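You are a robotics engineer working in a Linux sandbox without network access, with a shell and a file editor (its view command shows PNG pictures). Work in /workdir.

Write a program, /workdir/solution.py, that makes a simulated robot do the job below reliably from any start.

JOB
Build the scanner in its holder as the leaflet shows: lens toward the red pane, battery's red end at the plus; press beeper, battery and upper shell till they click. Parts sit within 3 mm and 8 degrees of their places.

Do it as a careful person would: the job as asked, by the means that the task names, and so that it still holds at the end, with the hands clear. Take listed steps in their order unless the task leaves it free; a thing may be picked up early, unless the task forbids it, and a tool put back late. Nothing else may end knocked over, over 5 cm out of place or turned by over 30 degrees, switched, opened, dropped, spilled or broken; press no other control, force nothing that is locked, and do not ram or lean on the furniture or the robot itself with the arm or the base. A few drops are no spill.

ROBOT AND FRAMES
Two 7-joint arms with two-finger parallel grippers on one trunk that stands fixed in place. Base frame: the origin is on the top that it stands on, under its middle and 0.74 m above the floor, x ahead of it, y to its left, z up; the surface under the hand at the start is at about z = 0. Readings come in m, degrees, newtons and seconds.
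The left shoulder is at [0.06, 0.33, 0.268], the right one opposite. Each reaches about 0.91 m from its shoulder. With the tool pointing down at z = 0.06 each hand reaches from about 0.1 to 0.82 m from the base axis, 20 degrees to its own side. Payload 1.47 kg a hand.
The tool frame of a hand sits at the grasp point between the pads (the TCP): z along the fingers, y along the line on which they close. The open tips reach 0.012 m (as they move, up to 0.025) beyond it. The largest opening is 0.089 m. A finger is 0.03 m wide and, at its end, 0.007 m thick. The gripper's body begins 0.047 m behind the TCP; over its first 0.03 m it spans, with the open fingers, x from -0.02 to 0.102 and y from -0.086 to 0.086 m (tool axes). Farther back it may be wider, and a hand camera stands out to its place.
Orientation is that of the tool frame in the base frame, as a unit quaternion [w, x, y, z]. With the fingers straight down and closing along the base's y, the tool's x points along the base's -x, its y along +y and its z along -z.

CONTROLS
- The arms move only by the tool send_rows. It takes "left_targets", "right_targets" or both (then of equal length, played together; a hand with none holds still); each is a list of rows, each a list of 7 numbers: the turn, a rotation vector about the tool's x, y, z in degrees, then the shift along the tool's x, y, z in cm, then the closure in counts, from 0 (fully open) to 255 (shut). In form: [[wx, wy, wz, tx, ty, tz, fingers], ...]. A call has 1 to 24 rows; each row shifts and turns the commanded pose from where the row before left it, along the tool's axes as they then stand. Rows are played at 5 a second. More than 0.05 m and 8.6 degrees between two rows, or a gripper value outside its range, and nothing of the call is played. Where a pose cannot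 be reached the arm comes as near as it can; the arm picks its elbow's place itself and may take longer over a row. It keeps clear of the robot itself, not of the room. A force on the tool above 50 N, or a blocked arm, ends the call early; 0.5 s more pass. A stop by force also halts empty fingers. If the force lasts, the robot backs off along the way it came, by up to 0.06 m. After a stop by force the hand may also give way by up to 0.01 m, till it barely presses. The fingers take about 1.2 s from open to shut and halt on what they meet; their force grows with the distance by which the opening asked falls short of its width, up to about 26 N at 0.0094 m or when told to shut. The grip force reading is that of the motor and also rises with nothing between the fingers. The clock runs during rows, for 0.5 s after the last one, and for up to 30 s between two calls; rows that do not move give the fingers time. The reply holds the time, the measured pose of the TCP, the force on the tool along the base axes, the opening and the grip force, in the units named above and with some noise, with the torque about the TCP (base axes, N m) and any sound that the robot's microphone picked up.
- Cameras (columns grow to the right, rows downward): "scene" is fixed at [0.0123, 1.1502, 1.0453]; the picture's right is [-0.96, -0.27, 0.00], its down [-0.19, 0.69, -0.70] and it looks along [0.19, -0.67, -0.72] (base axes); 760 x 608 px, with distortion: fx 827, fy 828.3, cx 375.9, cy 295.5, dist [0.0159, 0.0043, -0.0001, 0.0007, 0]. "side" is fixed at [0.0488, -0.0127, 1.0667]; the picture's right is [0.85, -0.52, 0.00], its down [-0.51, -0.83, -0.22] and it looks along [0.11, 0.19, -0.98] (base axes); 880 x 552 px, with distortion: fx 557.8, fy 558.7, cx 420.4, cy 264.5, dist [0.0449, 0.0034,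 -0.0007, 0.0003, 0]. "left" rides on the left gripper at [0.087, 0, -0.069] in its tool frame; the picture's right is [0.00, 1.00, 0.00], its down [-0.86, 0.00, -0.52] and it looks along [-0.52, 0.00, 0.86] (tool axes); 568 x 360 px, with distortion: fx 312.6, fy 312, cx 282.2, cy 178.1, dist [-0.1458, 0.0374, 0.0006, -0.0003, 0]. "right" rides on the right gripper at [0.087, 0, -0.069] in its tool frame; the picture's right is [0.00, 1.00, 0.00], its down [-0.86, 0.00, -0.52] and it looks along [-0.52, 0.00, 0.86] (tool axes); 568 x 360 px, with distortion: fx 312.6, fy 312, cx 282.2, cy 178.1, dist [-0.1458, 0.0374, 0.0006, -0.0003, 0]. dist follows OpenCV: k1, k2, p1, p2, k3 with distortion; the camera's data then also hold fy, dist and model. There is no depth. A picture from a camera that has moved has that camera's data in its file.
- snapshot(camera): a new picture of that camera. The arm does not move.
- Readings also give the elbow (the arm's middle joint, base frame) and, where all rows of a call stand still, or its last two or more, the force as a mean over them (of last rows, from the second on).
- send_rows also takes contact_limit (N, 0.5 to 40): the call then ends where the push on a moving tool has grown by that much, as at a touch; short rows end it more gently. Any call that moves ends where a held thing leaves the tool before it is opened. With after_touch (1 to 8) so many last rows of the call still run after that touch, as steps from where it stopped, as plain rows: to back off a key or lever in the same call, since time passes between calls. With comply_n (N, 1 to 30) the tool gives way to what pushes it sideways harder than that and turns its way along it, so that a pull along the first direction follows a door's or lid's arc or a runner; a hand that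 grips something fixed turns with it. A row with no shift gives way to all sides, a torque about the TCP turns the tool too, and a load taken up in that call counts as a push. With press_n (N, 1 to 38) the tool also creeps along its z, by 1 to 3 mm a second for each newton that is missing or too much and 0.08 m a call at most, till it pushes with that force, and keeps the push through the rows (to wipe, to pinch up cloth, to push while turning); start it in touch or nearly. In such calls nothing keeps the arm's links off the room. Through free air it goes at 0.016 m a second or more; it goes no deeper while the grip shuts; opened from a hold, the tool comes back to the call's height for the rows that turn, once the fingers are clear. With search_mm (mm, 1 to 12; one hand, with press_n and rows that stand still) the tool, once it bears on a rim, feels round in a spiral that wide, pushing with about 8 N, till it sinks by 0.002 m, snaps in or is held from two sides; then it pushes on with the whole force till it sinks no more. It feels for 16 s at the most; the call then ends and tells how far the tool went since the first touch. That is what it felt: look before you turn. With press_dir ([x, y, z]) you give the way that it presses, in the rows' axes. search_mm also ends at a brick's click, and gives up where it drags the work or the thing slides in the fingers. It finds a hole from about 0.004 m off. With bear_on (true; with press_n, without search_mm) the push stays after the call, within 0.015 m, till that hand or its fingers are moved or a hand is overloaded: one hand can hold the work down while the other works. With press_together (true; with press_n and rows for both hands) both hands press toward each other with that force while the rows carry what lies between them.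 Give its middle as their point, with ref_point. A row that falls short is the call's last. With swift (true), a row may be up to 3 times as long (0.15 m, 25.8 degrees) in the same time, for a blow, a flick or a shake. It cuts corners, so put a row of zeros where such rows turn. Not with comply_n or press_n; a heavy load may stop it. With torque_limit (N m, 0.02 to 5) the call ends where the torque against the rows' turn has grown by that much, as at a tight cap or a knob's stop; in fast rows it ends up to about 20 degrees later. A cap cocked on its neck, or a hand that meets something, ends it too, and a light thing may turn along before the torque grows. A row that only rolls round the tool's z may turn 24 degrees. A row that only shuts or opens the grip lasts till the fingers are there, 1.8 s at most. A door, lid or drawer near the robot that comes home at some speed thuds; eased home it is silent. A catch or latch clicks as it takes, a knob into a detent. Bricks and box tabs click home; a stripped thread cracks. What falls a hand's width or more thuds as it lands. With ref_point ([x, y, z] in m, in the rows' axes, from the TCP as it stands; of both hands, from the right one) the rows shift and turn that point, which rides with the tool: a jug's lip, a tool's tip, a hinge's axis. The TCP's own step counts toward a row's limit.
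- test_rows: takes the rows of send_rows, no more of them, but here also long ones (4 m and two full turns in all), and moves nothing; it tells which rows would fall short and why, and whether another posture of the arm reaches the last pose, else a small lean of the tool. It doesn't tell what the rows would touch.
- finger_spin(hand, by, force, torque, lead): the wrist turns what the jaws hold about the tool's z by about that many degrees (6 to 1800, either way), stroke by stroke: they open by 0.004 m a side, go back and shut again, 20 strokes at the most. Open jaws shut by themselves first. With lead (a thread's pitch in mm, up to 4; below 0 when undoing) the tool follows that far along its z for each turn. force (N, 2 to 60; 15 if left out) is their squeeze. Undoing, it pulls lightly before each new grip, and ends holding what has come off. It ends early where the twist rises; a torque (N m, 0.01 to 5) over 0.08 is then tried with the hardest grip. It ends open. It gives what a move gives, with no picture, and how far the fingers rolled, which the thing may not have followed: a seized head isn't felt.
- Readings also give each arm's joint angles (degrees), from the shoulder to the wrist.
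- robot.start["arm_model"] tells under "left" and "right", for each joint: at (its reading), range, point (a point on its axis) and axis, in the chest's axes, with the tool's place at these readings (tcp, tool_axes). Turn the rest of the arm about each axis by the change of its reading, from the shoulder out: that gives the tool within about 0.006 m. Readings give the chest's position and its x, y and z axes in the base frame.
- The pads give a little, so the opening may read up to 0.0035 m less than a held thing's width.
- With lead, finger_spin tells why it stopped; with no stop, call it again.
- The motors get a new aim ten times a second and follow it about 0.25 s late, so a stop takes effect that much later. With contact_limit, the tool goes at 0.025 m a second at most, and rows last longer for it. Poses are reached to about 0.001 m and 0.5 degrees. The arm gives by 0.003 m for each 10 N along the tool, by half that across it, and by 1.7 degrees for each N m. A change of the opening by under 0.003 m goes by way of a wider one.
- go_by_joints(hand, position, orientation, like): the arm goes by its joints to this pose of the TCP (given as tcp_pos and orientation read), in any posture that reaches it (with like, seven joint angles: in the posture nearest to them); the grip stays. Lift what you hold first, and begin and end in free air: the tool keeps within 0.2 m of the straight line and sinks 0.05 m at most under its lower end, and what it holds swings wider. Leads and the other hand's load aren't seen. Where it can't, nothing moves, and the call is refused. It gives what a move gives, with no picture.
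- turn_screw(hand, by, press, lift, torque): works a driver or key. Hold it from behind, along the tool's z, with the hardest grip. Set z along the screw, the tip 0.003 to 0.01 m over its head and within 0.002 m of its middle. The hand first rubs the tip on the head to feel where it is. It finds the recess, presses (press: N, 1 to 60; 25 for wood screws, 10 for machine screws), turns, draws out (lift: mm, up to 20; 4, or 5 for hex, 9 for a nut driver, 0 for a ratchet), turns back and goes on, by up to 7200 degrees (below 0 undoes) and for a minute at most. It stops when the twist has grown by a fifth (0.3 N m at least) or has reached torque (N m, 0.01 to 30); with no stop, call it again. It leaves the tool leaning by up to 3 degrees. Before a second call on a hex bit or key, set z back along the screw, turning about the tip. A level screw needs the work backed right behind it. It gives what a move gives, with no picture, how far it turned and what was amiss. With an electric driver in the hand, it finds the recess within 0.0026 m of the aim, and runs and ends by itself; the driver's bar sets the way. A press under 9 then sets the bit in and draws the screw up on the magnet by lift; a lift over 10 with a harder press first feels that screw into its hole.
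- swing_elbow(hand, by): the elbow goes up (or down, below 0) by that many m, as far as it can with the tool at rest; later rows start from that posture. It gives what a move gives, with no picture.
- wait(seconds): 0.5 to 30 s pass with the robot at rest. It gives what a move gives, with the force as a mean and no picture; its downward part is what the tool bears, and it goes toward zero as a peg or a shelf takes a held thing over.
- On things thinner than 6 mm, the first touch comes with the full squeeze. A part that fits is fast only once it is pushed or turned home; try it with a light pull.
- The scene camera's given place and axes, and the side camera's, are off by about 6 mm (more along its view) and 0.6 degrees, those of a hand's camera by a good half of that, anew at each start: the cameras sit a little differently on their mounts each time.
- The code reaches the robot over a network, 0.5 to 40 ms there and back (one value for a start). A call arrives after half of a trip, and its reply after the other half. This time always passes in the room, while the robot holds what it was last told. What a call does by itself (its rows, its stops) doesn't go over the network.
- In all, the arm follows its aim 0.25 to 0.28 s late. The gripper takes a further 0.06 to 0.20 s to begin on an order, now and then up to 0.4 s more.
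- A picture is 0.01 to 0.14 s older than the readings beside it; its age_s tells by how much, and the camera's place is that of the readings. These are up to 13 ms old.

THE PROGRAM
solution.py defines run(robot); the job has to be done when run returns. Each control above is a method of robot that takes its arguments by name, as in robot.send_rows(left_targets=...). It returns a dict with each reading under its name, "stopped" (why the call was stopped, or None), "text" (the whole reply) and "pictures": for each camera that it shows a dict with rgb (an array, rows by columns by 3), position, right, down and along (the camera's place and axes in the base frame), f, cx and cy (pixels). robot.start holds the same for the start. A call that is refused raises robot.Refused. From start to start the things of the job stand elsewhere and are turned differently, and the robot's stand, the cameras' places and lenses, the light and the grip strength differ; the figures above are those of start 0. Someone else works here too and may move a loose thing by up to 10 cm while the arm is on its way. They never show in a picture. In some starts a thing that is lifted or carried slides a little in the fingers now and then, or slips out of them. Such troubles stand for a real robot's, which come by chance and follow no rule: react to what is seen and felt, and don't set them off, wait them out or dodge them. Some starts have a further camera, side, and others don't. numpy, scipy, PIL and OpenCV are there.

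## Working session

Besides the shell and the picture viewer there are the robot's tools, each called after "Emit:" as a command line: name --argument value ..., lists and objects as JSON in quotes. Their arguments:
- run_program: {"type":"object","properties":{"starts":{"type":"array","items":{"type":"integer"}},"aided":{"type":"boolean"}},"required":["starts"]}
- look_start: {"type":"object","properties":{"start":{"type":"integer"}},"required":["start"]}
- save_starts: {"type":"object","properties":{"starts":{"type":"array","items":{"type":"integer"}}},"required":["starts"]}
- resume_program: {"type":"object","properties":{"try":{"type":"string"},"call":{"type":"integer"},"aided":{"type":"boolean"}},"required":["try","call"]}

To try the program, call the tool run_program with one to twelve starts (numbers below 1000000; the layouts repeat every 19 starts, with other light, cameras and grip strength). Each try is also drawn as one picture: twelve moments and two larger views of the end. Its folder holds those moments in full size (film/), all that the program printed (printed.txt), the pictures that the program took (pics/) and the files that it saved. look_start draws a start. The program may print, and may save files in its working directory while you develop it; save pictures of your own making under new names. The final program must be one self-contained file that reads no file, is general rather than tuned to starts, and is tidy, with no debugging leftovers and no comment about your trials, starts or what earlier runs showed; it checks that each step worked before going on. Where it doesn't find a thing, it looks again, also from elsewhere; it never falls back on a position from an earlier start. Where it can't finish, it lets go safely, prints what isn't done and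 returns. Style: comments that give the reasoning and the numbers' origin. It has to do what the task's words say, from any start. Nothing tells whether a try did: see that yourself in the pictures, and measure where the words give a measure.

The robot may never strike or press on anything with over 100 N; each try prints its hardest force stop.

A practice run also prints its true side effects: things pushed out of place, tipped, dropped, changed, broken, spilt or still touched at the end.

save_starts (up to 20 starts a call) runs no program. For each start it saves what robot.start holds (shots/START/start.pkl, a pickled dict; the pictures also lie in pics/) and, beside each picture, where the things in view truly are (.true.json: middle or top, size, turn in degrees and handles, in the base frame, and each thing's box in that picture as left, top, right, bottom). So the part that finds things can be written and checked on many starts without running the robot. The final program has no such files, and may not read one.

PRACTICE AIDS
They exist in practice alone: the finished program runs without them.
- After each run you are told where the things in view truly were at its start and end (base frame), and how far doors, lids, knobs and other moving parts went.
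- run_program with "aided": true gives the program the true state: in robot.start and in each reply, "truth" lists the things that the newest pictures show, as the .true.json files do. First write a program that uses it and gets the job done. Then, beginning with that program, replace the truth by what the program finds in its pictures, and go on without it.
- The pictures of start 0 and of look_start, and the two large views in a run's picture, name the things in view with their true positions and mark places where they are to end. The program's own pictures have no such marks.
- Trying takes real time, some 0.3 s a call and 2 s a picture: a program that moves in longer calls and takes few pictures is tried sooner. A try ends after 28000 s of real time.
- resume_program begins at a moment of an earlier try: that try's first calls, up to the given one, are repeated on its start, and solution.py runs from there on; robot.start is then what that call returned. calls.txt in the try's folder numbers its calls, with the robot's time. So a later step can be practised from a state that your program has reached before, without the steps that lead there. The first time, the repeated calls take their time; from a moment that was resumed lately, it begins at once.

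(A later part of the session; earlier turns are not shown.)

```bash
cd /workdir/dev; cat vis0.py parts0.py
```

```text
MM = 1e-3
UP = np.array([0.0, 0.0, 1.0])


def turn_z(angle):
    return spin(UP, np.asarray(angle, float))


class Pose:
    """A rigid placement: rotation R and translation t."""

    def __init__(self, R=np.eye(3), t=(0, 0, 0)):
        self.R, self.t = np.array(R, float), np.array(t, float)

    @staticmethod
    def flat(x, y, z=0.0, yaw=0.0):
        return Pose(turn_z(yaw), (x, y, z))

    def __mul__(self, other):
        return Pose(self.R @ other.R, self.R @ other.t + self.t)

    def __call__(self, points):
        return np.asarray(points, float) @ self.R.T + self.t

    def inv(self):
        return Pose(self.R.T, -self.R.T @ self.t)

    def shifted(self, by):
        return Pose(self.R, self.t + by)

    @property
    def yaw(self):
        return float(np.degrees(np.arctan2(self.R[1, 0] - self.R[0, 1], self.R[0, 0] + self.R[1, 1])))

    @property
    def tilt(self):
        return float(np.degrees(np.arccos(np.clip(self.R[2, 2], -1, 1))))

    def gap(self, other):
        """Distance (m) and angle (degrees) to another pose."""
        return (float(np.linalg.norm(self.t - other.t)),
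                float(np.degrees(Rotation.from_matrix(self.R.T @ other.R).magnitude())))


def at(x, y, z=0.0, yaw=0.0):
    """A placement given in mm and degrees."""
    return Pose.flat(x * MM, y * MM, z * MM, yaw)


def rect(x0, x1, y0, y1):
    return np.array([(x0, y0), (x1, y0), (x1, y1), (x0, y1)], float)


def circle(x, y, radius, sides=24, start=0.0):
    a = np.radians(start + np.arange(sides) * 360.0 / sides)
    return np.c_[x + radius * np.cos(a), y + radius * np.sin(a)]


def inside(points, polygon):
    """Which of the 2D points lie inside the polygon."""
    a, b = polygon, np.roll(polygon, -1, 0)
    x, y = points[:, None, 0], points[:, None, 1]
    slope = (b[:, 0] - a[:, 0]) / np.where(a[:, 1] == b[:, 1], 1, b[:, 1] - a[:, 1])
    return (((a[:, 1] > y) != (b[:, 1] > y)) & (x < a[:, 0] + (y - a[:, 1]) * slope)).sum(1) % 2 == 1


class Prism:
    """An outline (mm) drawn out from z0 to z1; with z0 == z1 it is a flat mark.

    edges says which edges show in pictures: t(op), b(ottom), u(pright).
    """

    def __init__(self, outline, z0, z1, colour=None, edges="tbu", place=Pose(), side=None):
        v = np.array(outline, float) * MM
        if np.sum(v[:, 0] * np.roll(v[:, 1], -1) - v[:, 1] * np.roll(v[:, 0], -1)) < 0:
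            v = v[::-1]
        self.v, self.z0, self.z1, self.place, self.edges = v, z0 * MM, z1 * MM, place, edges
        self.colour, self.side = colour, side or colour
        self.e = np.roll(v, -1, 0) - v

    def edge_list(self):
        """(from, to, one face's normal, the other's, whether it shows only as a silhouette)."""
        n = unit(np.c_[self.e[:, 1], -self.e[:, 0], np.zeros(len(self.v))])
        flat = self.z0 == self.z1
        for i, (a, e) in enumerate(zip(self.v, self.e)):
            if "t" in self.edges:
                yield np.r_[a, self.z1], np.r_[a + e, self.z1], UP, UP if flat else n[i], False
            if "b" in self.edges and not flat:
                yield np.r_[a, self.z0], np.r_[a + e, self.z0], -UP, n[i], False
            if "u" in self.edges and not flat:
                yield np.r_[a, self.z0], np.r_[a, self.z1], n[i - 1], n[i], n[i - 1] @ n[i] > 0.6

    def hides(self, points, eye):
        """Which of the points (thing's frame) this prism hides from the eye."""
        back = self.place.inv()
        p, d = back(points), back(eye) - back(points)
        w = self.v[None] - p[:, None, :2]
        det = d[:, None, 0] * self.e[:, 1] - d[:, None, 1] * self.e[:, 0]
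        det = np.where(det == 0, 1e-15, det)
        t = (w[..., 0] * self.e[:, 1] - w[..., 1] * self.e[:, 0]) / det
        s = (w[..., 0] * d[:, None, 1] - w[..., 1] * d[:, None, 0]) / det
        z = p[:, None, 2] + t * d[:, None, 2]
        hit = ((t > 0) & (t < 1) & (s >= 0) & (s <= 1) & (z >= self.z0) & (z <= self.z1)).any(1)
        for level in (self.z0, self.z1):
            t = (level - p[:, 2]) / np.where(d[:, 2] == 0, 1e-15, d[:, 2])
            hit |= (t > 0) & (t < 1) & inside(p[:, :2] + t[:, None] * d[:, :2], self.v)
        return hit


class Shape:
    """A thing made of prisms, with points sampled along its edges."""

    def __init__(self, prisms, spacing=1.2):
        self.prisms = prisms
        self.solids = [p for p in prisms if p.z1 > p.z0]
        rows = []
        for k, prism in enumerate(prisms):
            R = prism.place.R
            for j, (a, b, n1, n2, smooth) in enumerate(prism.edge_list()):
                length = np.linalg.norm(b - a)
                count = max(1, round(length / (spacing * MM)))
                for s in (np.arange(count) + 0.5) / count:
                    rows.append(np.r_[prism.place(a + s * (b - a)), R @ (b - a) / length, R @ n1, R @ n2,
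                                      smooth, k, j])
        rows = np.array(rows).reshape(-1, 15)
        self.points, self.along, self.n1, self.n2 = (rows[:, i:i + 3] for i in (0, 3, 6, 9))
        self.smooth, self.ids = rows[:, 12] > 0, rows[:, 13:].astype(int)

    def hides(self, points, eye):
        hit = np.zeros(len(points), bool)
        for solid in self.solids:
            hit[~hit] = solid.hides(points[~hit], eye)
        return hit

    def visible(self, pose, view, others=()):
        """Indices of the edge points that the view shows, with others (shape, pose) in the way."""
        eye = pose.inv()(view.pose.t)
        f1, f2 = dot(eye - self.points, self.n1) > 0, dot(eye - self.points, self.n2) > 0
        keep = np.flatnonzero(np.where(self.smooth, f1 != f2, f1 | f2))
        keep = keep[view.shows(pose(self.points[keep]))]
        lifted = self.points[keep] + 0.05 * MM * (self.n1[keep] + self.n2[keep])
        hidden = self.hides(lifted, eye)
        for shape, place in others:
            back = place.inv()
            hidden |= shape.hides(back(pose(lifted)), back(view.pose.t))
        return keep[~hidden]


class Mount:
    """The correction of a hand camera's given place and axes, in the camera's own frame."""

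    def __init__(self):
        self.fix = Pose()


class View:
    """One picture, with its camera's geometry."""

    def __init__(self, picture, mount):
        self.rgb, self.mount = np.asarray(picture["rgb"]), mount
        axes = np.array([picture["right"], picture["down"], picture["along"]], float).T
        self.given = Pose(Rotation.from_matrix(axes).as_matrix(), picture["position"])
        self.focal = np.array([picture["f"], picture.get("fy", picture["f"])], float)
        self.centre = np.array([picture["cx"], picture["cy"]], float)
        self.dist = np.array(picture.get("dist", np.zeros(5)), float)
        self.free = np.ones(self.rgb.shape[:2], bool)
        self.image = cv2.GaussianBlur(self.rgb.astype(np.float32), (0, 0), 0.6)

    @property
    def pose(self):
        return self.given * self.mount.fix

    def project(self, points):
        q = self.pose.inv()(points)
        depth = np.maximum(q[..., 2], 1e-3)
        x, y = np.clip(q[..., 0] / depth, -2, 2), np.clip(q[..., 1] / depth, -2, 2)
        k1, k2, p1, p2, k3 = self.dist
        r = x * x + y * y
        g = 1 + r * (k1 + r * (k2 + r * k3))
        return self.centre + self.focal * np.stack([x * g + 2 * p1 * x * y + p2 * (r + 2 * x * x),
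                                                    y * g + p1 * (r + 2 * y * y) + 2 * p2 * x * y], -1)

    def rays(self, pixels):
        matrix = np.array([[self.focal[0], 0, self.centre[0]], [0, self.focal[1], self.centre[1]], [0, 0, 1]])
        xy = cv2.undistortPointsIter(np.array(pixels, float).reshape(-1, 1, 2), matrix, self.dist, None, None,
                                     (cv2.TERM_CRITERIA_COUNT, 20, 0))[:, 0]
        return np.c_[xy, np.ones(len(xy))] @ self.pose.R.T

    def on_level(self, pixels, z):
        d, eye = self.rays(pixels), self.pose.t
        return eye + d * ((z - eye[2]) / np.minimum(d[:, 2], -1e-6))[:, None]

    def shows(self, points, border=4):
        u, v = np.moveaxis(np.round(self.project(points)).astype(int), -1, 0)
        h, w = self.free.shape
        ok = (u >= border) & (u < w - border) & (v >= border) & (v < h - border)
        return ok & self.free[np.clip(v, 0, h - 1), np.clip(u, 0, w - 1)]

    def cover(self, corners):
        """Mask out what a convex body hides."""
        hull = cv2.convexHull(np.round(self.project(corners)).astype(np.int32))
        hidden = np.zeros(self.free.shape, np.uint8)
        cv2.polylines(cv2.fillConvexPoly(hidden, hull, 1), [hull], True, 1, 4)
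        self.free &= hidden == 0

    def cover_ball(self, middle, radius):
        toward = np.subtract(middle, self.pose.t)
        distance = np.linalg.norm(toward)
        if toward @ self.pose.R[:, 2] > 0.3 * distance and distance > 1.2 * radius:
            across = unit(np.cross(toward, self.pose.R[:, 0]))
            rim = apply(spin(unit(toward), np.arange(0.0, 360, 20)), across)
            self.cover(middle + rim * radius / np.sqrt(1 - (radius / distance) ** 2))

    def edge_lines(self, points, along):
        """Where edge points fall in the picture, and the unit normals of their edges there."""
        uv = self.project(points)
        tangent = unit(self.project(points + 0.2 * MM * along) - uv)
        return uv, np.c_[-tangent[:, 1], tangent[:, 0]]

    def find_edges(self, uv, normal, reach):
        """Along each normal, the offset (px) of the best colour step within reach, and its contrast."""
        steps = np.arange(-np.ceil(reach) - 1.5, np.ceil(reach) + 1.6, 0.5)
        profile = 0
        for side in (-1, 0, 1):
            where = (uv + side * normal[:, ::-1] * (1, -1))[:, None] + steps[:, None] * normal[:, None]
            profile = profile + cv2.remap(self.image, where.astype(np.float32), None, cv2.INTER_CUBIC,
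                                          borderMode=cv2.BORDER_REPLICATE) / 3
        slope = np.linalg.norm(profile[:, 2:] - profile[:, :-2], axis=2)
        left, mid, right = slope[:, :-2], slope[:, 1:-1], slope[:, 2:]
        offsets = steps[2:-2]
        merit = np.where((mid >= left) & (mid > right), mid * np.exp(-(offsets / reach) ** 2), 0)
        rows, best = np.arange(len(uv)), merit.argmax(1)
        a, b, c = left[rows, best], mid[rows, best], right[rows, best]
        offset = offsets[best] + 0.25 * np.clip((a - c) / np.minimum(a - 2 * b + c, -1e-6), -1, 1)
        # Steps count against the local brightness, since the black shells have faint edges.
        contrast = b / (profile[rows, best + 2].mean(1) + 25) * (merit[rows, best] > 0)
        return offset, contrast


FLAT = (20, 20, 1e-3, 1e-3, 1e-3, 20)
FULL_CONTRAST = 0.12


def refine(shape, pose, views, loose=FLAT, reaches=(4, 2.5, 1.5, 1.5), others=(), calibrate=False):
    """Fit a shape's edges to the views; returns the pose and the share of its edges that fit.

    loose: how far the pose may be off (mm along, degrees about the base's axes). With calibrate
    the camera's mount is fitted too.
    """
    start, mount = pose, views[0].mount
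    prior = np.r_[np.array(loose[:3]) * MM, np.radians(loose[3:])]
    prior = np.r_[prior, np.r_[5 * MM, 5 * MM, 8 * MM, np.radians([0.6] * 3)] if calibrate else [1e-9] * 6]
    share = 0.0
    for reach in reaches:
        found = []
        for view in views:
            keep = shape.visible(pose, view, others)
            if len(keep):
                uv, normal = view.edge_lines(pose(shape.points[keep]), shape.along[keep] @ pose.R.T)
                offset, contrast = view.find_edges(uv, normal, reach)
                found.append((view, shape.points[keep], uv + offset[:, None] * normal, normal,
                              np.clip(contrast / FULL_CONTRAST, 0, 1)))
        if not found:
            return pose, 0.0
        for _ in range(3):
            J, miss, weight = [], [], []
            for view, local, target, normal, strength in found:
                P, cam = pose(local), view.pose
                uv = view.project(P)
                g = np.stack([dot(view.project(P + 1e-5 * e) - uv, normal) / 1e-5 for e in np.eye(3)], 1)
                J.append(np.c_[g, np.cross(P - pose.t, g), -g @ cam.R, -np.cross(P - cam.t, g) @ cam.R])
                miss.append(dot(target - uv, normal))
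                weight.append(strength ** 2)
            J, miss, weight = np.vstack(J), np.concatenate(miss), np.concatenate(weight)
            share = float(np.mean(np.sqrt(weight) * np.exp(-(miss / 1.2) ** 2)))
            weight = weight / (1 + (miss / (0.35 * reach)) ** 2)
            off = np.r_[pose.t - start.t, Rotation.from_matrix(pose.R @ start.R.T).as_rotvec(),
                        mount.fix.t, Rotation.from_matrix(mount.fix.R).as_rotvec()]
            off[6:] *= calibrate
            A = J * prior
            step = prior * np.linalg.solve(A.T @ (A * weight[:, None]) + np.eye(12),
                                           A.T @ (weight * miss) - off / prior)
            pose = Pose(Rotation.from_rotvec(step[3:6]).as_matrix() @ pose.R, pose.t + step[:3])
            if calibrate:
                mount.fix = mount.fix * Pose(Rotation.from_rotvec(step[9:]).as_matrix(), step[6:9])
    return pose, share
# ---------------------------------------------------------------------------------------------
# The things. Sizes are in mm, measured in the hand cameras' pictures. Each thing's frame lies
# under the middle of its bounding box; the holder shares the frame of the shell that it takes.

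OUTLINE = [(-38.3, 87.5), (-42.5, 85.1), (-52.2, 48.4), (-49.1, 43.2), (-7.7, 32.8), (2.0, 26.2), (2.0, -68.4),
           (-2.8, -75.8), (-2.8, -83.3), (1.2, -87.4), (39.2, -87.4), (43.2, -83.1), (43.2, -75.6), (38.0, -68.1),
           (38.0, 16.8), (47.2, 31.0), (51.8, 47.8), (50.8, 58.3), (42.3, 66.9)]
HEAD = at(0, 0, 0, -15)  # the scanner's head is bent against its handle
PLATE_TOP = 12.0


def block(x0, x1, y0, y1, z0, z1, colour, edges="tbu", place=Pose(), side=None):
    return Prism(rect(x0, x1, y0, y1), z0, z1, colour, edges, place, side)


def mark(outline, z, colour, place=Pose()):
    return Prism(outline, z, z, colour, "t", place)


def frame(x0, x1, y0, y1, z0, z1, place=Pose()):
    """The four thin walls of a pocket in the shell; only their crests show."""
    walls = [(x0, x0 + 1, y0, y1), (x1 - 1, x1, y0, y1), (x0, x1, y0, y0 + 1), (x0, x1, y1 - 1, y1)]
    return [block(*wall, z0, z1, "shell", "t", place) for wall in walls]


HOLDER = Shape(
    [block(-71.6, 71.5, -102.8, 106.2, 0, PLATE_TOP, "steel", ""), mark(OUTLINE, PLATE_TOP, "yellow")]
    + [Prism(circle(x, y, 5, 8), PLATE_TOP, PLATE_TOP + 11, "steel", "")
       for x, y in ((-47, 85), (-13.5, 87), (-28, 34.5), (54, 37.5), (-2.5, -61), (44, -61), (6.5, -91), (34.7, -91))])

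LOWER_WALLS = [
    [(-50.3, 54.7), (-52, 48.3), (-48.9, 43.2), (-7.5, 32.7), (2.1, 26.3), (2.1, 21.2), (4.3, 21.2), (4.3, 27.5),
     (-6.7, 34.9), (-47.1, 45.1), (-49.4, 48.9), (-48, 54.1)],
    [(2.2, 4), (2.1, -68.3), (-2.8, -75.9), (-2.8, -83.3), (1.3, -87.5), (10.5, -87.5), (10.5, -85), (2, -85),
     (-0.5, -82.4), (-0.5, -76.6), (4.4, -69), (4.5, 4)],
    [(29.7, -87.4), (39.2, -87.4), (43.1, -83.2), (43.1, -75.8), (37.9, -68.2), (37.9, 16.7), (47.3, 31.3),
     (51.8, 47.6), (50.8, 58.2), (42.6, 66.5), (24, 71.2), (23.4, 69), (41.3, 64.5), (48.6, 57.2), (49.5, 47.4),
     (45.3, 32.4), (35.6, 17.2), (35.6, -69), (40.6, -76.4), (40.6, -82.1), (38.1, -84.9), (29.7, -84.9)],
    [(15.4, 74.2), (-37.6, 87.6), (-42.2, 84.9), (-43.8, 78.8), (-41.5, 78.2), (-40.2, 83.4), (-37.4, 85),
     (14.8, 71.8)]]
LOWER = Shape(
    [Prism(OUTLINE, 1.5, 4, "shell", "b"), mark(rect(12, 28, -16.5, -5.5), 4.1, "red")]
    + frame(-52.1, -25.4, 38.4, 66.1, 4, 12, HEAD) + frame(12.7, 27.4, 2.7, 22.4, 4, 10.9)
    + [Prism(wall, 4, 15.8, "shell", "t") for wall in LOWER_WALLS]
    + [block(15, 25, y - 0.6, y + 0.6, 4, 19.7, "metal", "t") for y in (-3.2, -71.5)])

UPPER_TOP = [(-37.6, 85.6), (-41.1, 83.9), (-50.4, 48.6), (-48.0, 44.6), (-7.1, 34.3), (3.6, 27.0), (3.6, -68.8),
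             (-1.2, -76.2), (-1.2, -82.6), (1.9, -85.9), (38.4, -85.9), (41.6, -82.5), (41.6, -76.0),
             (36.4, -68.5), (36.4, 17.3), (45.7, 31.6), (50.2, 48.0), (49.3, 57.6), (41.5, 65.4)]
UPPER = Shape(
    [Prism(OUTLINE, 0, 15.5, "shell", "tb"), Prism(UPPER_TOP, 15.5, 17, "shell", ""),
     mark(rect(-22, 22, -9, 9), 17.1, "white", at(0.4, 54.2, 0, -15))]
    + [mark(rect(9.2, 31.3, -10.9 - 8 * k, -7.9 - 8 * k), 17.1, "shell") for k in range(7)])

LENS_FACE = at(-10.3, 0, 11) * Pose(spin([0, 1, 0], -90.0))
ENGINE = Shape([block(-10.3, 10.3, -10.75, 10.75, 0, 22, "metal"), mark(rect(-10.3, -3.7, -9.5, 9.5), 22.1, "black"),
                Prism(rect(-9.5, 9.5, -9.5, 9.5), 0.1, 0.1, "black", "", LENS_FACE)])
BOARD = Shape(
    [block(-25.6, 25.6, -12.6, 12.6, 0, 1.6, "green", "t")]
    + [mark(circle(x, y, 2.4), 1.6, "green") for x, y in ((-20.7, -6.0), (20.45, 3.9))]
    + [mark(rect(*chip), 2.4, "black")
       for chip in ((-23.6, -18.5, 1.4, 8.7), (18.9, 23.1, -9.7, -4.4), (1.8, 9, 7.8, 11.1))]
    + [Prism(circle(9, -2, 8), 1.6, 6, "steel", "t"), mark(circle(9, -2, 6.3), 6.1, "green"),
       block(-15.5, -1.8, -7.7, 7.7, 1.6, 17, "metal", "tu")])
BEEPER = Shape([Prism(circle(0, 0, 5.45), 0, 16, "black"), mark(circle(0, 0, 1.75, 12), 16.1, "yellow")])
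SWITCH = Shape([block(-4.5, 4.5, -7, 7, 0, 21, "white")])
TRIGGER = Shape([Prism([(8.4, -10.8), (8.4, 10.8), (4.5, 10.8), (4.5, 7.3), (-4.4, 7.3), (-5.6, 1.1), (-8.7, -6.1),
                        (-8.3, -7.3), (4.5, -7.3), (4.5, -10.8)], 0, 22, "orange")])
PANE = Shape([block(-14.9, 14.9, -1.9, 1.9, 0, 23, "ruby")])
LENS = Shape([block(-6.9, 6.9, -1.9, 1.9, 0, 23, "lime")])
CONTACT = Shape([block(-11.9, 11.9, -1.9, 1.9, 0, 23, "metal")])
BATTERY_AXIS = at(0, 0, 9) * Pose(spin([1, 0, 0], -90.0))
BATTERY = Shape([Prism(circle(0, 0, 9), -32.5, 20, "blue", place=BATTERY_AXIS),
                 Prism(circle(0, 0, 9), 20, 32.5, "red", place=BATTERY_AXIS)])
RACK = Shape([block(-55, 55, -70, 70, 0, 8, "wood", "t")]
             + [block(x, x + 4, -28, 28, 8, 13, "wood", "t") for x in (16.9, 40.6)])

# The leaflet is a leaning sheet; its frame lies under the middle of its lower edge.
LEAFLET_WIDTH, LEAFLET_HEIGHT, LEAFLET_SLOPE = 420.0, 265.0, np.radians(60)
LEAFLET = Shape([mark(rect(-LEAFLET_WIDTH / 2, LEAFLET_WIDTH / 2, 0, LEAFLET_HEIGHT / np.sin(LEAFLET_SLOPE)), 0,
                      "paper", Pose(spin([1, 0, 0], np.degrees(LEAFLET_SLOPE))))], spacing=5)


class Part:
    """A part of the scanner.

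    seat: its place in the lower shell's frame. grip: where the middle between the fingertips goes,
    with the fingers closing along its y. width: what they meet there (mm). period: the turn that
    leaves the part looking the same. in_rack: where the rack keeps it.
    """

    def __init__(self, name, shape, seat, grip, width, period=360, in_rack=None):
        self.name, self.shape, self.seat, self.grip = name, shape, seat, grip
        self.width, self.period, self.in_rack = width * MM, period, in_rack

    def twins(self, pose):
        """All poses in which the part looks as it does in this one."""
        return [pose * at(0, 0, 0, turn) for turn in range(0, 360, self.period)]


# The seated parts stand 9 to 11 mm over the shell's wall, so the fingertips take their top 8 mm.
# The grips are set off sideways where the 30 mm wide fingers would land on a neighbour, and the
# plates are held by their ends because no finger fits in beside their faces.
LOWER_SHELL = Part("lower shell", LOWER, at(0, 0, 0), at(20, -25, 4, 90), 36)
UPPER_SHELL = Part("upper shell", UPPER, at(0, 0, 15), at(20, -10, 5, 90), 36)
PARTS = [
    LOWER_SHELL,
    Part("scan engine", ENGINE, HEAD * at(-38.78, 52.27, 4), at(0, 0, 14, 90), 20.6),
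    Part("red pane", PANE, HEAD * at(-57.5, 52.27, 4, 90), at(0, 4, 15, 90), 30, 180, at(-24.6, -45, 8)),
    Part("lamp lens", LENS, HEAD * at(0.15, 70.1, 4), at(0, 0, 15, 90), 14, 180, at(-24.6, 0, 8)),
    Part("board", BOARD, HEAD * at(3.78, 52.3, 8), at(-8.65, -3, 10, 90), 13.7),
    Part("beeper", BEEPER, HEAD * at(12.78, 50.3, 9.6), at(7, -0.4, 10.5, -3), 11, 30),
    Part("switch", SWITCH, at(20, 12.56, 4), at(0, 3, 14, 90), 9, 180),
    Part("trigger", TRIGGER, at(0.45, 12.56, 4), at(-2, 0, 14), 21.6),
    Part("battery", BATTERY, at(20.04, -37.2, 6.6), at(0, 0, 6, 90), 18, 360, at(30.7, 0, 8)),
    Part("contact plate", CONTACT, at(20.08, -82.2, 4), at(0, -4, 15, 90), 24, 180, at(-24.6, 45, 8)),
    UPPER_SHELL,
]
```

```bash
cd /workdir/dev; cat arm1.py
```

```text
# ---------------------------------------------------------------------------------------------
# The arms

FINGERS_DOWN = np.diag([-1.0, 1.0, -1.0])
OPEN = 0.0888
# The gripper, measured: its opening (mm) at each closure, and how far the tips then reach beyond
# the TCP, from touching the table.
COUNTS = (250, 225, 210, 190, 170, 150, 100, 0)
OPENINGS = (1.7, 10.4, 15.9, 22.7, 29.8, 36.8, 54.0, 88.8)
TIP_REACH = (24.7, 25.0, 25.2, 25.3, 25.1, 24.6, 22.5, 12.5)
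SHUT = 255
TRAVEL_HEIGHT = 0.125  # of the TCP: a held part then clears the finished scanner by 4 cm
# Balls that wrap the gripper: x, y, z in the tool frame and radius. They stand for the housing,
# the camera on its bracket and the box opposite it.
HAND_BALLS = np.array([(0, 0, -0.20, 0.042), (0, 0, -0.155, 0.042), (0, 0.02, -0.11, 0.04),
                       (0, -0.02, -0.11, 0.04), (0, 0.03, -0.07, 0.026), (0, -0.03, -0.07, 0.026),
                       (0.09, 0, -0.078, 0.024), (0.058, 0, -0.11, 0.02), (-0.052, 0, -0.11, 0.028)])
# The same for the robot's own stand at the base origin: foot, bracket and the pole that leans back.
STAND_BALLS = np.array([(0, 0, 0.02, 0.045), (0, 0, 0.06, 0.04)]
                       + [(x, 0, 0.095, 0.028) for x in (0.035, 0, -0.04, -0.07)]
                       + [(-0.01 - 0.2 * (z - 0.1), 0, z, 0.018) for z in np.arange(0.13, 0.9, 0.03)])


class Failed(Exception):
    """A step did not work out; the text says how."""


def tip_reach(width):
    return float(np.interp(width / MM, OPENINGS, TIP_REACH)) * MM


def hand_pose(position, heading, lean=0.0):
    """Fingers down with the camera's side toward heading; lean swings the camera up and over."""
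    return Pose(turn_z(heading - 180) @ spin([0, 1, 0], lean) @ FINGERS_DOWN, position)


def finger_boxes(width):
    """The corners, in the tool frame, of the boxes that wrap both fingers: pad, rib and linkage."""
    tip, half = tip_reach(width), width / 2
    spans = [(0.016, 0, 0.0075, 0, 0.045), (0.015, 0, 0.014, 0.015, 0.05), (0.02, 0.002, 0.024, 0.032, 0.07),
             (0.02, 0.01, 0.05, 0.047, 0.07)]
    return [np.array([(sx * x, side * (half + y), tip - z) for sx in (1, -1) for y in (y0, y1) for z in (z0, z1)])
            for x, y0, y1, z0, z1 in spans for side in (1, -1)]


class Arm:
    def __init__(self, cell, name):
        start = cell.reading
        self.cell, self.name, self.mount = cell, name, Mount()
        self.kin = kin = Kinematics(start["arm_model"][name], np.array(start["chest position"]), start["chest axes"])
        self.side = np.sign(kin.shoulder[1])
        self.closure, self.rest = 0, self.q
        self.hand_in_camera = View(start["pictures"][name], self.mount).given.inv() * self.pose
        S, E, W, a = kin.shoulder, kin.points[3], kin.points[4], kin.axes
        upper, fore = unit(kin.points[2] - S), a[4] * np.sign(a[4] @ (E - W))
        # (link, middle, radius) of the balls that wrap the arm, sized from the pictures.
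        self.balls = [(0, S - UP * d, 0.05) for d in (0.07, 0.12, 0.17, 0.22)]
        self.balls += [(0, S + a[1] * d, 0.055) for d in (-0.045, 0.045)]
        self.balls += [(1, S + upper * d, 0.05) for d in (0.08, 0.15, 0.22)]
        self.balls += [(2, E + a[3] * d, 0.055) for d in (-0.04, 0.04)]
        self.balls += [(4, W + fore * d, 0.05) for d in (0.28, 0.21, 0.14, 0.07)]
        self.balls += [(5, W + a[5] * d, 0.045) for d in (-0.025, 0.025)]
        self.balls += [(6, kin.tcp - kin.tool[:, 2] * 0.25, 0.045)]

    def read(self, what):
        return self.cell.reading[f"{self.name}_{what}"]

    @property
    def q(self):
        return np.array(self.read("joint angles"), float)

    @property
    def pose(self):
        w, x, y, z = self.read("orientation")
        return Pose(Rotation.from_quat([x, y, z, w]).as_matrix(), self.read("tcp_pos"))

    @property
    def width(self):
        return self.read("width")

    @property
    def other(self):
        return next(arm for arm in self.cell.arms if arm is not self)

    # Planning

    def body(self, q, width=OPEN):
        """Middles and radii of the balls round arm, hand and (the last four) fingers."""
        links = self.kin.links(q)
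        arm = [apply(links[k][0], c) + links[k][1] for k, c, _ in self.balls]
        fingers = [(0, s * (width / 2 + out), z, r) for out, z, r in ((0.017, -0.04, 0.024), (0.0, 0.005, 0.018))
                   for s in (1, -1)]
        hand = np.vstack([HAND_BALLS, fingers])
        R, t = links[6]
        tool = [apply(R, self.kin.tool @ c + self.kin.tcp) + t for c in hand[:, :3]]
        return np.stack(arm + tool, -2), np.r_[[r for _, _, r in self.balls], hand[:, 3]]

    def clearance(self, q, width):
        """The least gap (m) to the room, the stand, the resting other arm and itself, for each posture."""
        c, r = self.body(q, width)
        oc, orad = self.other.body(self.other.rest)
        oc, orad = np.vstack([oc, STAND_BALLS[:, :3]]), np.r_[orad, STAND_BALLS[:, 3]]
        moving, wrist = slice(6, None), slice(15, None)
        gaps = [np.linalg.norm(c[:, moving, None] - oc, axis=-1) - r[moving, None] - orad,
                np.linalg.norm(c[:, wrist, None] - c[:, None, :8], axis=-1) - r[wrist, None] - r[:8],
                np.linalg.norm(c[:, 18:, None] - c[:, None, 11:13], axis=-1) - r[18:, None] - r[11:13],
                c[:, 6:-4, 2] - r[6:-4] - 0.02,
                self.cell.room_distance(c[:, moving]) - r[moving]]
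        return np.min([g.reshape(len(c), -1).min(1) for g in gaps], 0)

    def strain(self, q):
        """How poor a posture is for straight moves: near a joint's end, or near a singular one."""
        spare = np.minimum(q - self.kin.low, self.kin.high - q)
        cost = (np.clip(1 - spare / (30, 30, 30, 14, 20, 20, 30), 0, 1) ** 2).sum(1) * 6
        cost += 6 * np.clip(1 - abs(q[:, 5]) / 28, 0, 1) ** 2 + 3 * np.clip(1 - q[:, 3] / 45, 0, 1) ** 2
        # A swung elbow and a flipped wrist (joint 6 below zero) are kept for places that need them.
        return cost + (q[:, 2] / 70) ** 2 + 1.0 * (q[:, 5] < 0)

    def postures(self, pose, width):
        """The clear postures for a pose and their costs."""
        q = self.kin.inverse(pose.t, pose.R)
        q = q[abs(q[:, 2]) < 120]
        if not len(q):
            return q, np.zeros(0)
        room = self.clearance(q, width)
        cost = self.strain(q) + 2 * np.clip(1 - room / 0.03, 0, 1) ** 2
        return q[room > 0.004], cost[room > 0.004]

    def plan(self, poses, width):
        """The cost and the first posture of the best way through poses that follow each other closely."""
        q, cost = self.postures(poses[-1], width)
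        for pose in poses[-2::-1]:
            before, own = self.postures(pose, width)
            if not len(q) or not len(before):
                return np.inf, None
            jump = abs(before[:, None] - q).max(2)
            q, cost = before, own + np.where(jump < 50, cost + (jump / 50) ** 2, np.inf).min(1)
        if not len(q):
            return np.inf, None
        return cost.min() / len(poses), q[cost.argmin()]

    def is_clear(self, a, b):
        """Whether the straight way between two postures keeps off everything."""
        q = np.linspace(a, b, int(abs(b - a).max() / 4) + 3)
        room, height = self.clearance(q, self.width), self.kin.forward(q)[0][:, 2]
        # Ends that are tight themselves may be left and reached as tightly.
        inward = np.minimum(np.linalg.norm(q - a, axis=1), np.linalg.norm(q - b, axis=1))
        need = np.minimum(min(room[0], room[-1]) - 0.003 + inward * 0.0005, 0.02)
        return bool(np.all(room >= need) and height.min() >= min(height[0], height[-1], TRAVEL_HEIGHT) - 0.012)

    def route(self, goal):
        """Postures that lead to the goal: straight if that is clear, else by random detours."""
        start = self.q
        if self.is_clear(start, goal):
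            return [goal]
        spread = np.maximum(abs(goal - start) * 0.3, (25, 20, 15, 25, 20, 25, 30))
        vias = (start + goal) / 2 + self.cell.random.normal(size=(400, 7)) * spread
        vias = vias[np.all((vias > self.kin.low + 5) & (vias < self.kin.high - 5), 1)]
        vias = vias[(self.clearance(vias, self.width) > 0.03) & (self.kin.forward(vias)[0][:, 2] > TRAVEL_HEIGHT)]
        vias = sorted(vias, key=lambda v: np.linalg.norm(v - start) + np.linalg.norm(v - goal))
        outward, inward = [], []
        for via in vias[:150]:
            out, back = self.is_clear(start, via), self.is_clear(via, goal)
            if out and back:
                return [via, goal]
            outward += [via] * out
            inward += [via] * back
        for a in outward[:12]:
            for b in inward[:12]:
                if self.is_clear(a, b):
                    return [a, b, goal]
        raise Failed(f"the {self.name} arm finds no clear way")

    # Moving

    def go_by_joints(self, q, pose=None):
        """One joint move, split where the tool would swing wide, so the robot takes it as planned."""
        way = self.kin.forward(np.linspace(self.q, q, 9))[0]
        if np.linalg.norm(way - np.linspace(way[0], way[-1], 9), axis=1).max() > 0.15:
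            self.go_by_joints((self.q + q) / 2)
            return self.go_by_joints(q, pose)
        pose = pose or Pose(*self.kin.forward(q)[::-1])
        x, y, z, w = Rotation.from_matrix(pose.R).as_quat()
        self.cell.call("go_by_joints", hand=self.name, position=pose.t.tolist(), orientation=[w, x, y, z],
                       like=q.tolist())
        if self.pose.gap(pose)[0] > 0.01:
            raise Failed(f"the {self.name} arm was stopped on its way")

    def travel(self, pose, q=None):
        """Go to a pose in free air, with the other arm out of the way."""
        if q is None:
            q = self.plan([pose], self.width)[1]
        if q is None:
            raise Failed(f"the {self.name} arm cannot get there")
        self.other.park()
        self.rise()
        for via in self.route(q)[:-1]:
            self.go_by_joints(via)
        self.go_by_joints(q, pose)

    def park(self):
        if abs(self.q - self.rest).max() > 10:
            self.rise()
            for via in self.route(self.rest):
                self.go_by_joints(via)

    def rise(self, height=TRAVEL_HEIGHT):
        if self.pose.t[2] < height - 0.01:
            self.move(self.pose.shifted(UP * (height - self.pose.t[2])), settle=0)

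    def send(self, rows, **options):
        return self.cell.call("send_rows", **{self.name + "_targets": [[*map(float, row), self.closure]
                                                                      for row in rows]}, **options)

    def move(self, target, step=0.025, settle=1, **options):
        """A straight move; settle adds still rows so the arm has arrived when the call returns."""
        now = self.pose
        distance, angle = now.gap(target)
        count = int(np.clip(np.ceil(max(distance / step, angle / 7)), 1, 24 - settle))
        turn = Rotation.from_matrix(now.R.T @ target.R).as_rotvec() / count
        shift = now.R.T @ (target.t - now.t) / count
        rows = [np.r_[np.degrees(turn), 100 * Rotation.from_rotvec(-k * turn).apply(shift)] for k in range(count)]
        return self.send(rows + [np.zeros(6)] * settle, **options)

    def align(self, target):
        """Move and correct once or twice: the joints' friction leaves about 0.5 mm after each move."""
        for _ in range(3):
            self.move(target)
            distance, angle = self.pose.gap(target)
            if distance < 0.6 * MM and angle < 0.4:
                break

    def feel(self, target, limit, step=0.002):
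        """Move gently toward a target; tells whether something stopped the hand by that force."""
        return bool(self.move(target, step=step, settle=0, contact_limit=limit)["stopped"])

    def set_fingers(self, closure):
        self.closure = int(round(closure))
        self.send([np.zeros(6)] * 2)

    def open_to(self, width):
        self.set_fingers(np.interp(width / MM, OPENINGS, COUNTS))

    def look(self):
        """A picture from the hand's camera, with the robot itself masked out."""
        view = View(self.cell.call("snapshot", camera=self.name)["pictures"][self.name], self.mount)
        view.hand = view.given * self.hand_in_camera
        for box in finger_boxes(self.width):
            view.cover(view.hand(box))
        balls = [STAND_BALLS] + [np.c_[arm.body(arm.q)][:18 if arm is self else None] for arm in self.cell.arms]
        for x, y, z, radius in np.vstack(balls):
            view.cover_ball((x, y, z), radius + 0.004)
        return view


class Cell:
    """The robot with its newest readings, and what stands in the arms' way."""

    def __init__(self, robot):
        self.robot, self.reading = robot, dict(robot.start)
        self.random = np.random.default_rng(0)
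        self.leaflet = None
        self.arms = [Arm(self, "left"), Arm(self, "right")]

    def call(self, control, **arguments):
        try:
            reply = getattr(self.robot, control)(**arguments)
        except self.robot.Refused as refusal:
            raise Failed(f"{control} was refused: {refusal}") from None
        self.reading.update(reply)
        return reply

    def room_distance(self, points):
        """How far points are from the leaflet and from the wall behind the table."""
        if self.leaflet is None:
            # Until it is found, it may stand anywhere in the far half of the table.
            gap = np.maximum(0.38 - points[..., 0], points[..., 2] - LEAFLET_HEIGHT * MM)
        else:
            x, y, z = np.moveaxis(self.leaflet.inv()(points), -1, 0)
            face = z * np.cos(LEAFLET_SLOPE) - y * np.sin(LEAFLET_SLOPE)
            across = np.maximum(face, z - LEAFLET_HEIGHT * MM)
            beside = abs(x) - LEAFLET_WIDTH * MM / 2
            gap = np.where((across > 0) & (beside > 0), np.hypot(across, beside), np.maximum(across, beside))
        return np.minimum(gap, 0.72 - points[..., 0])
```

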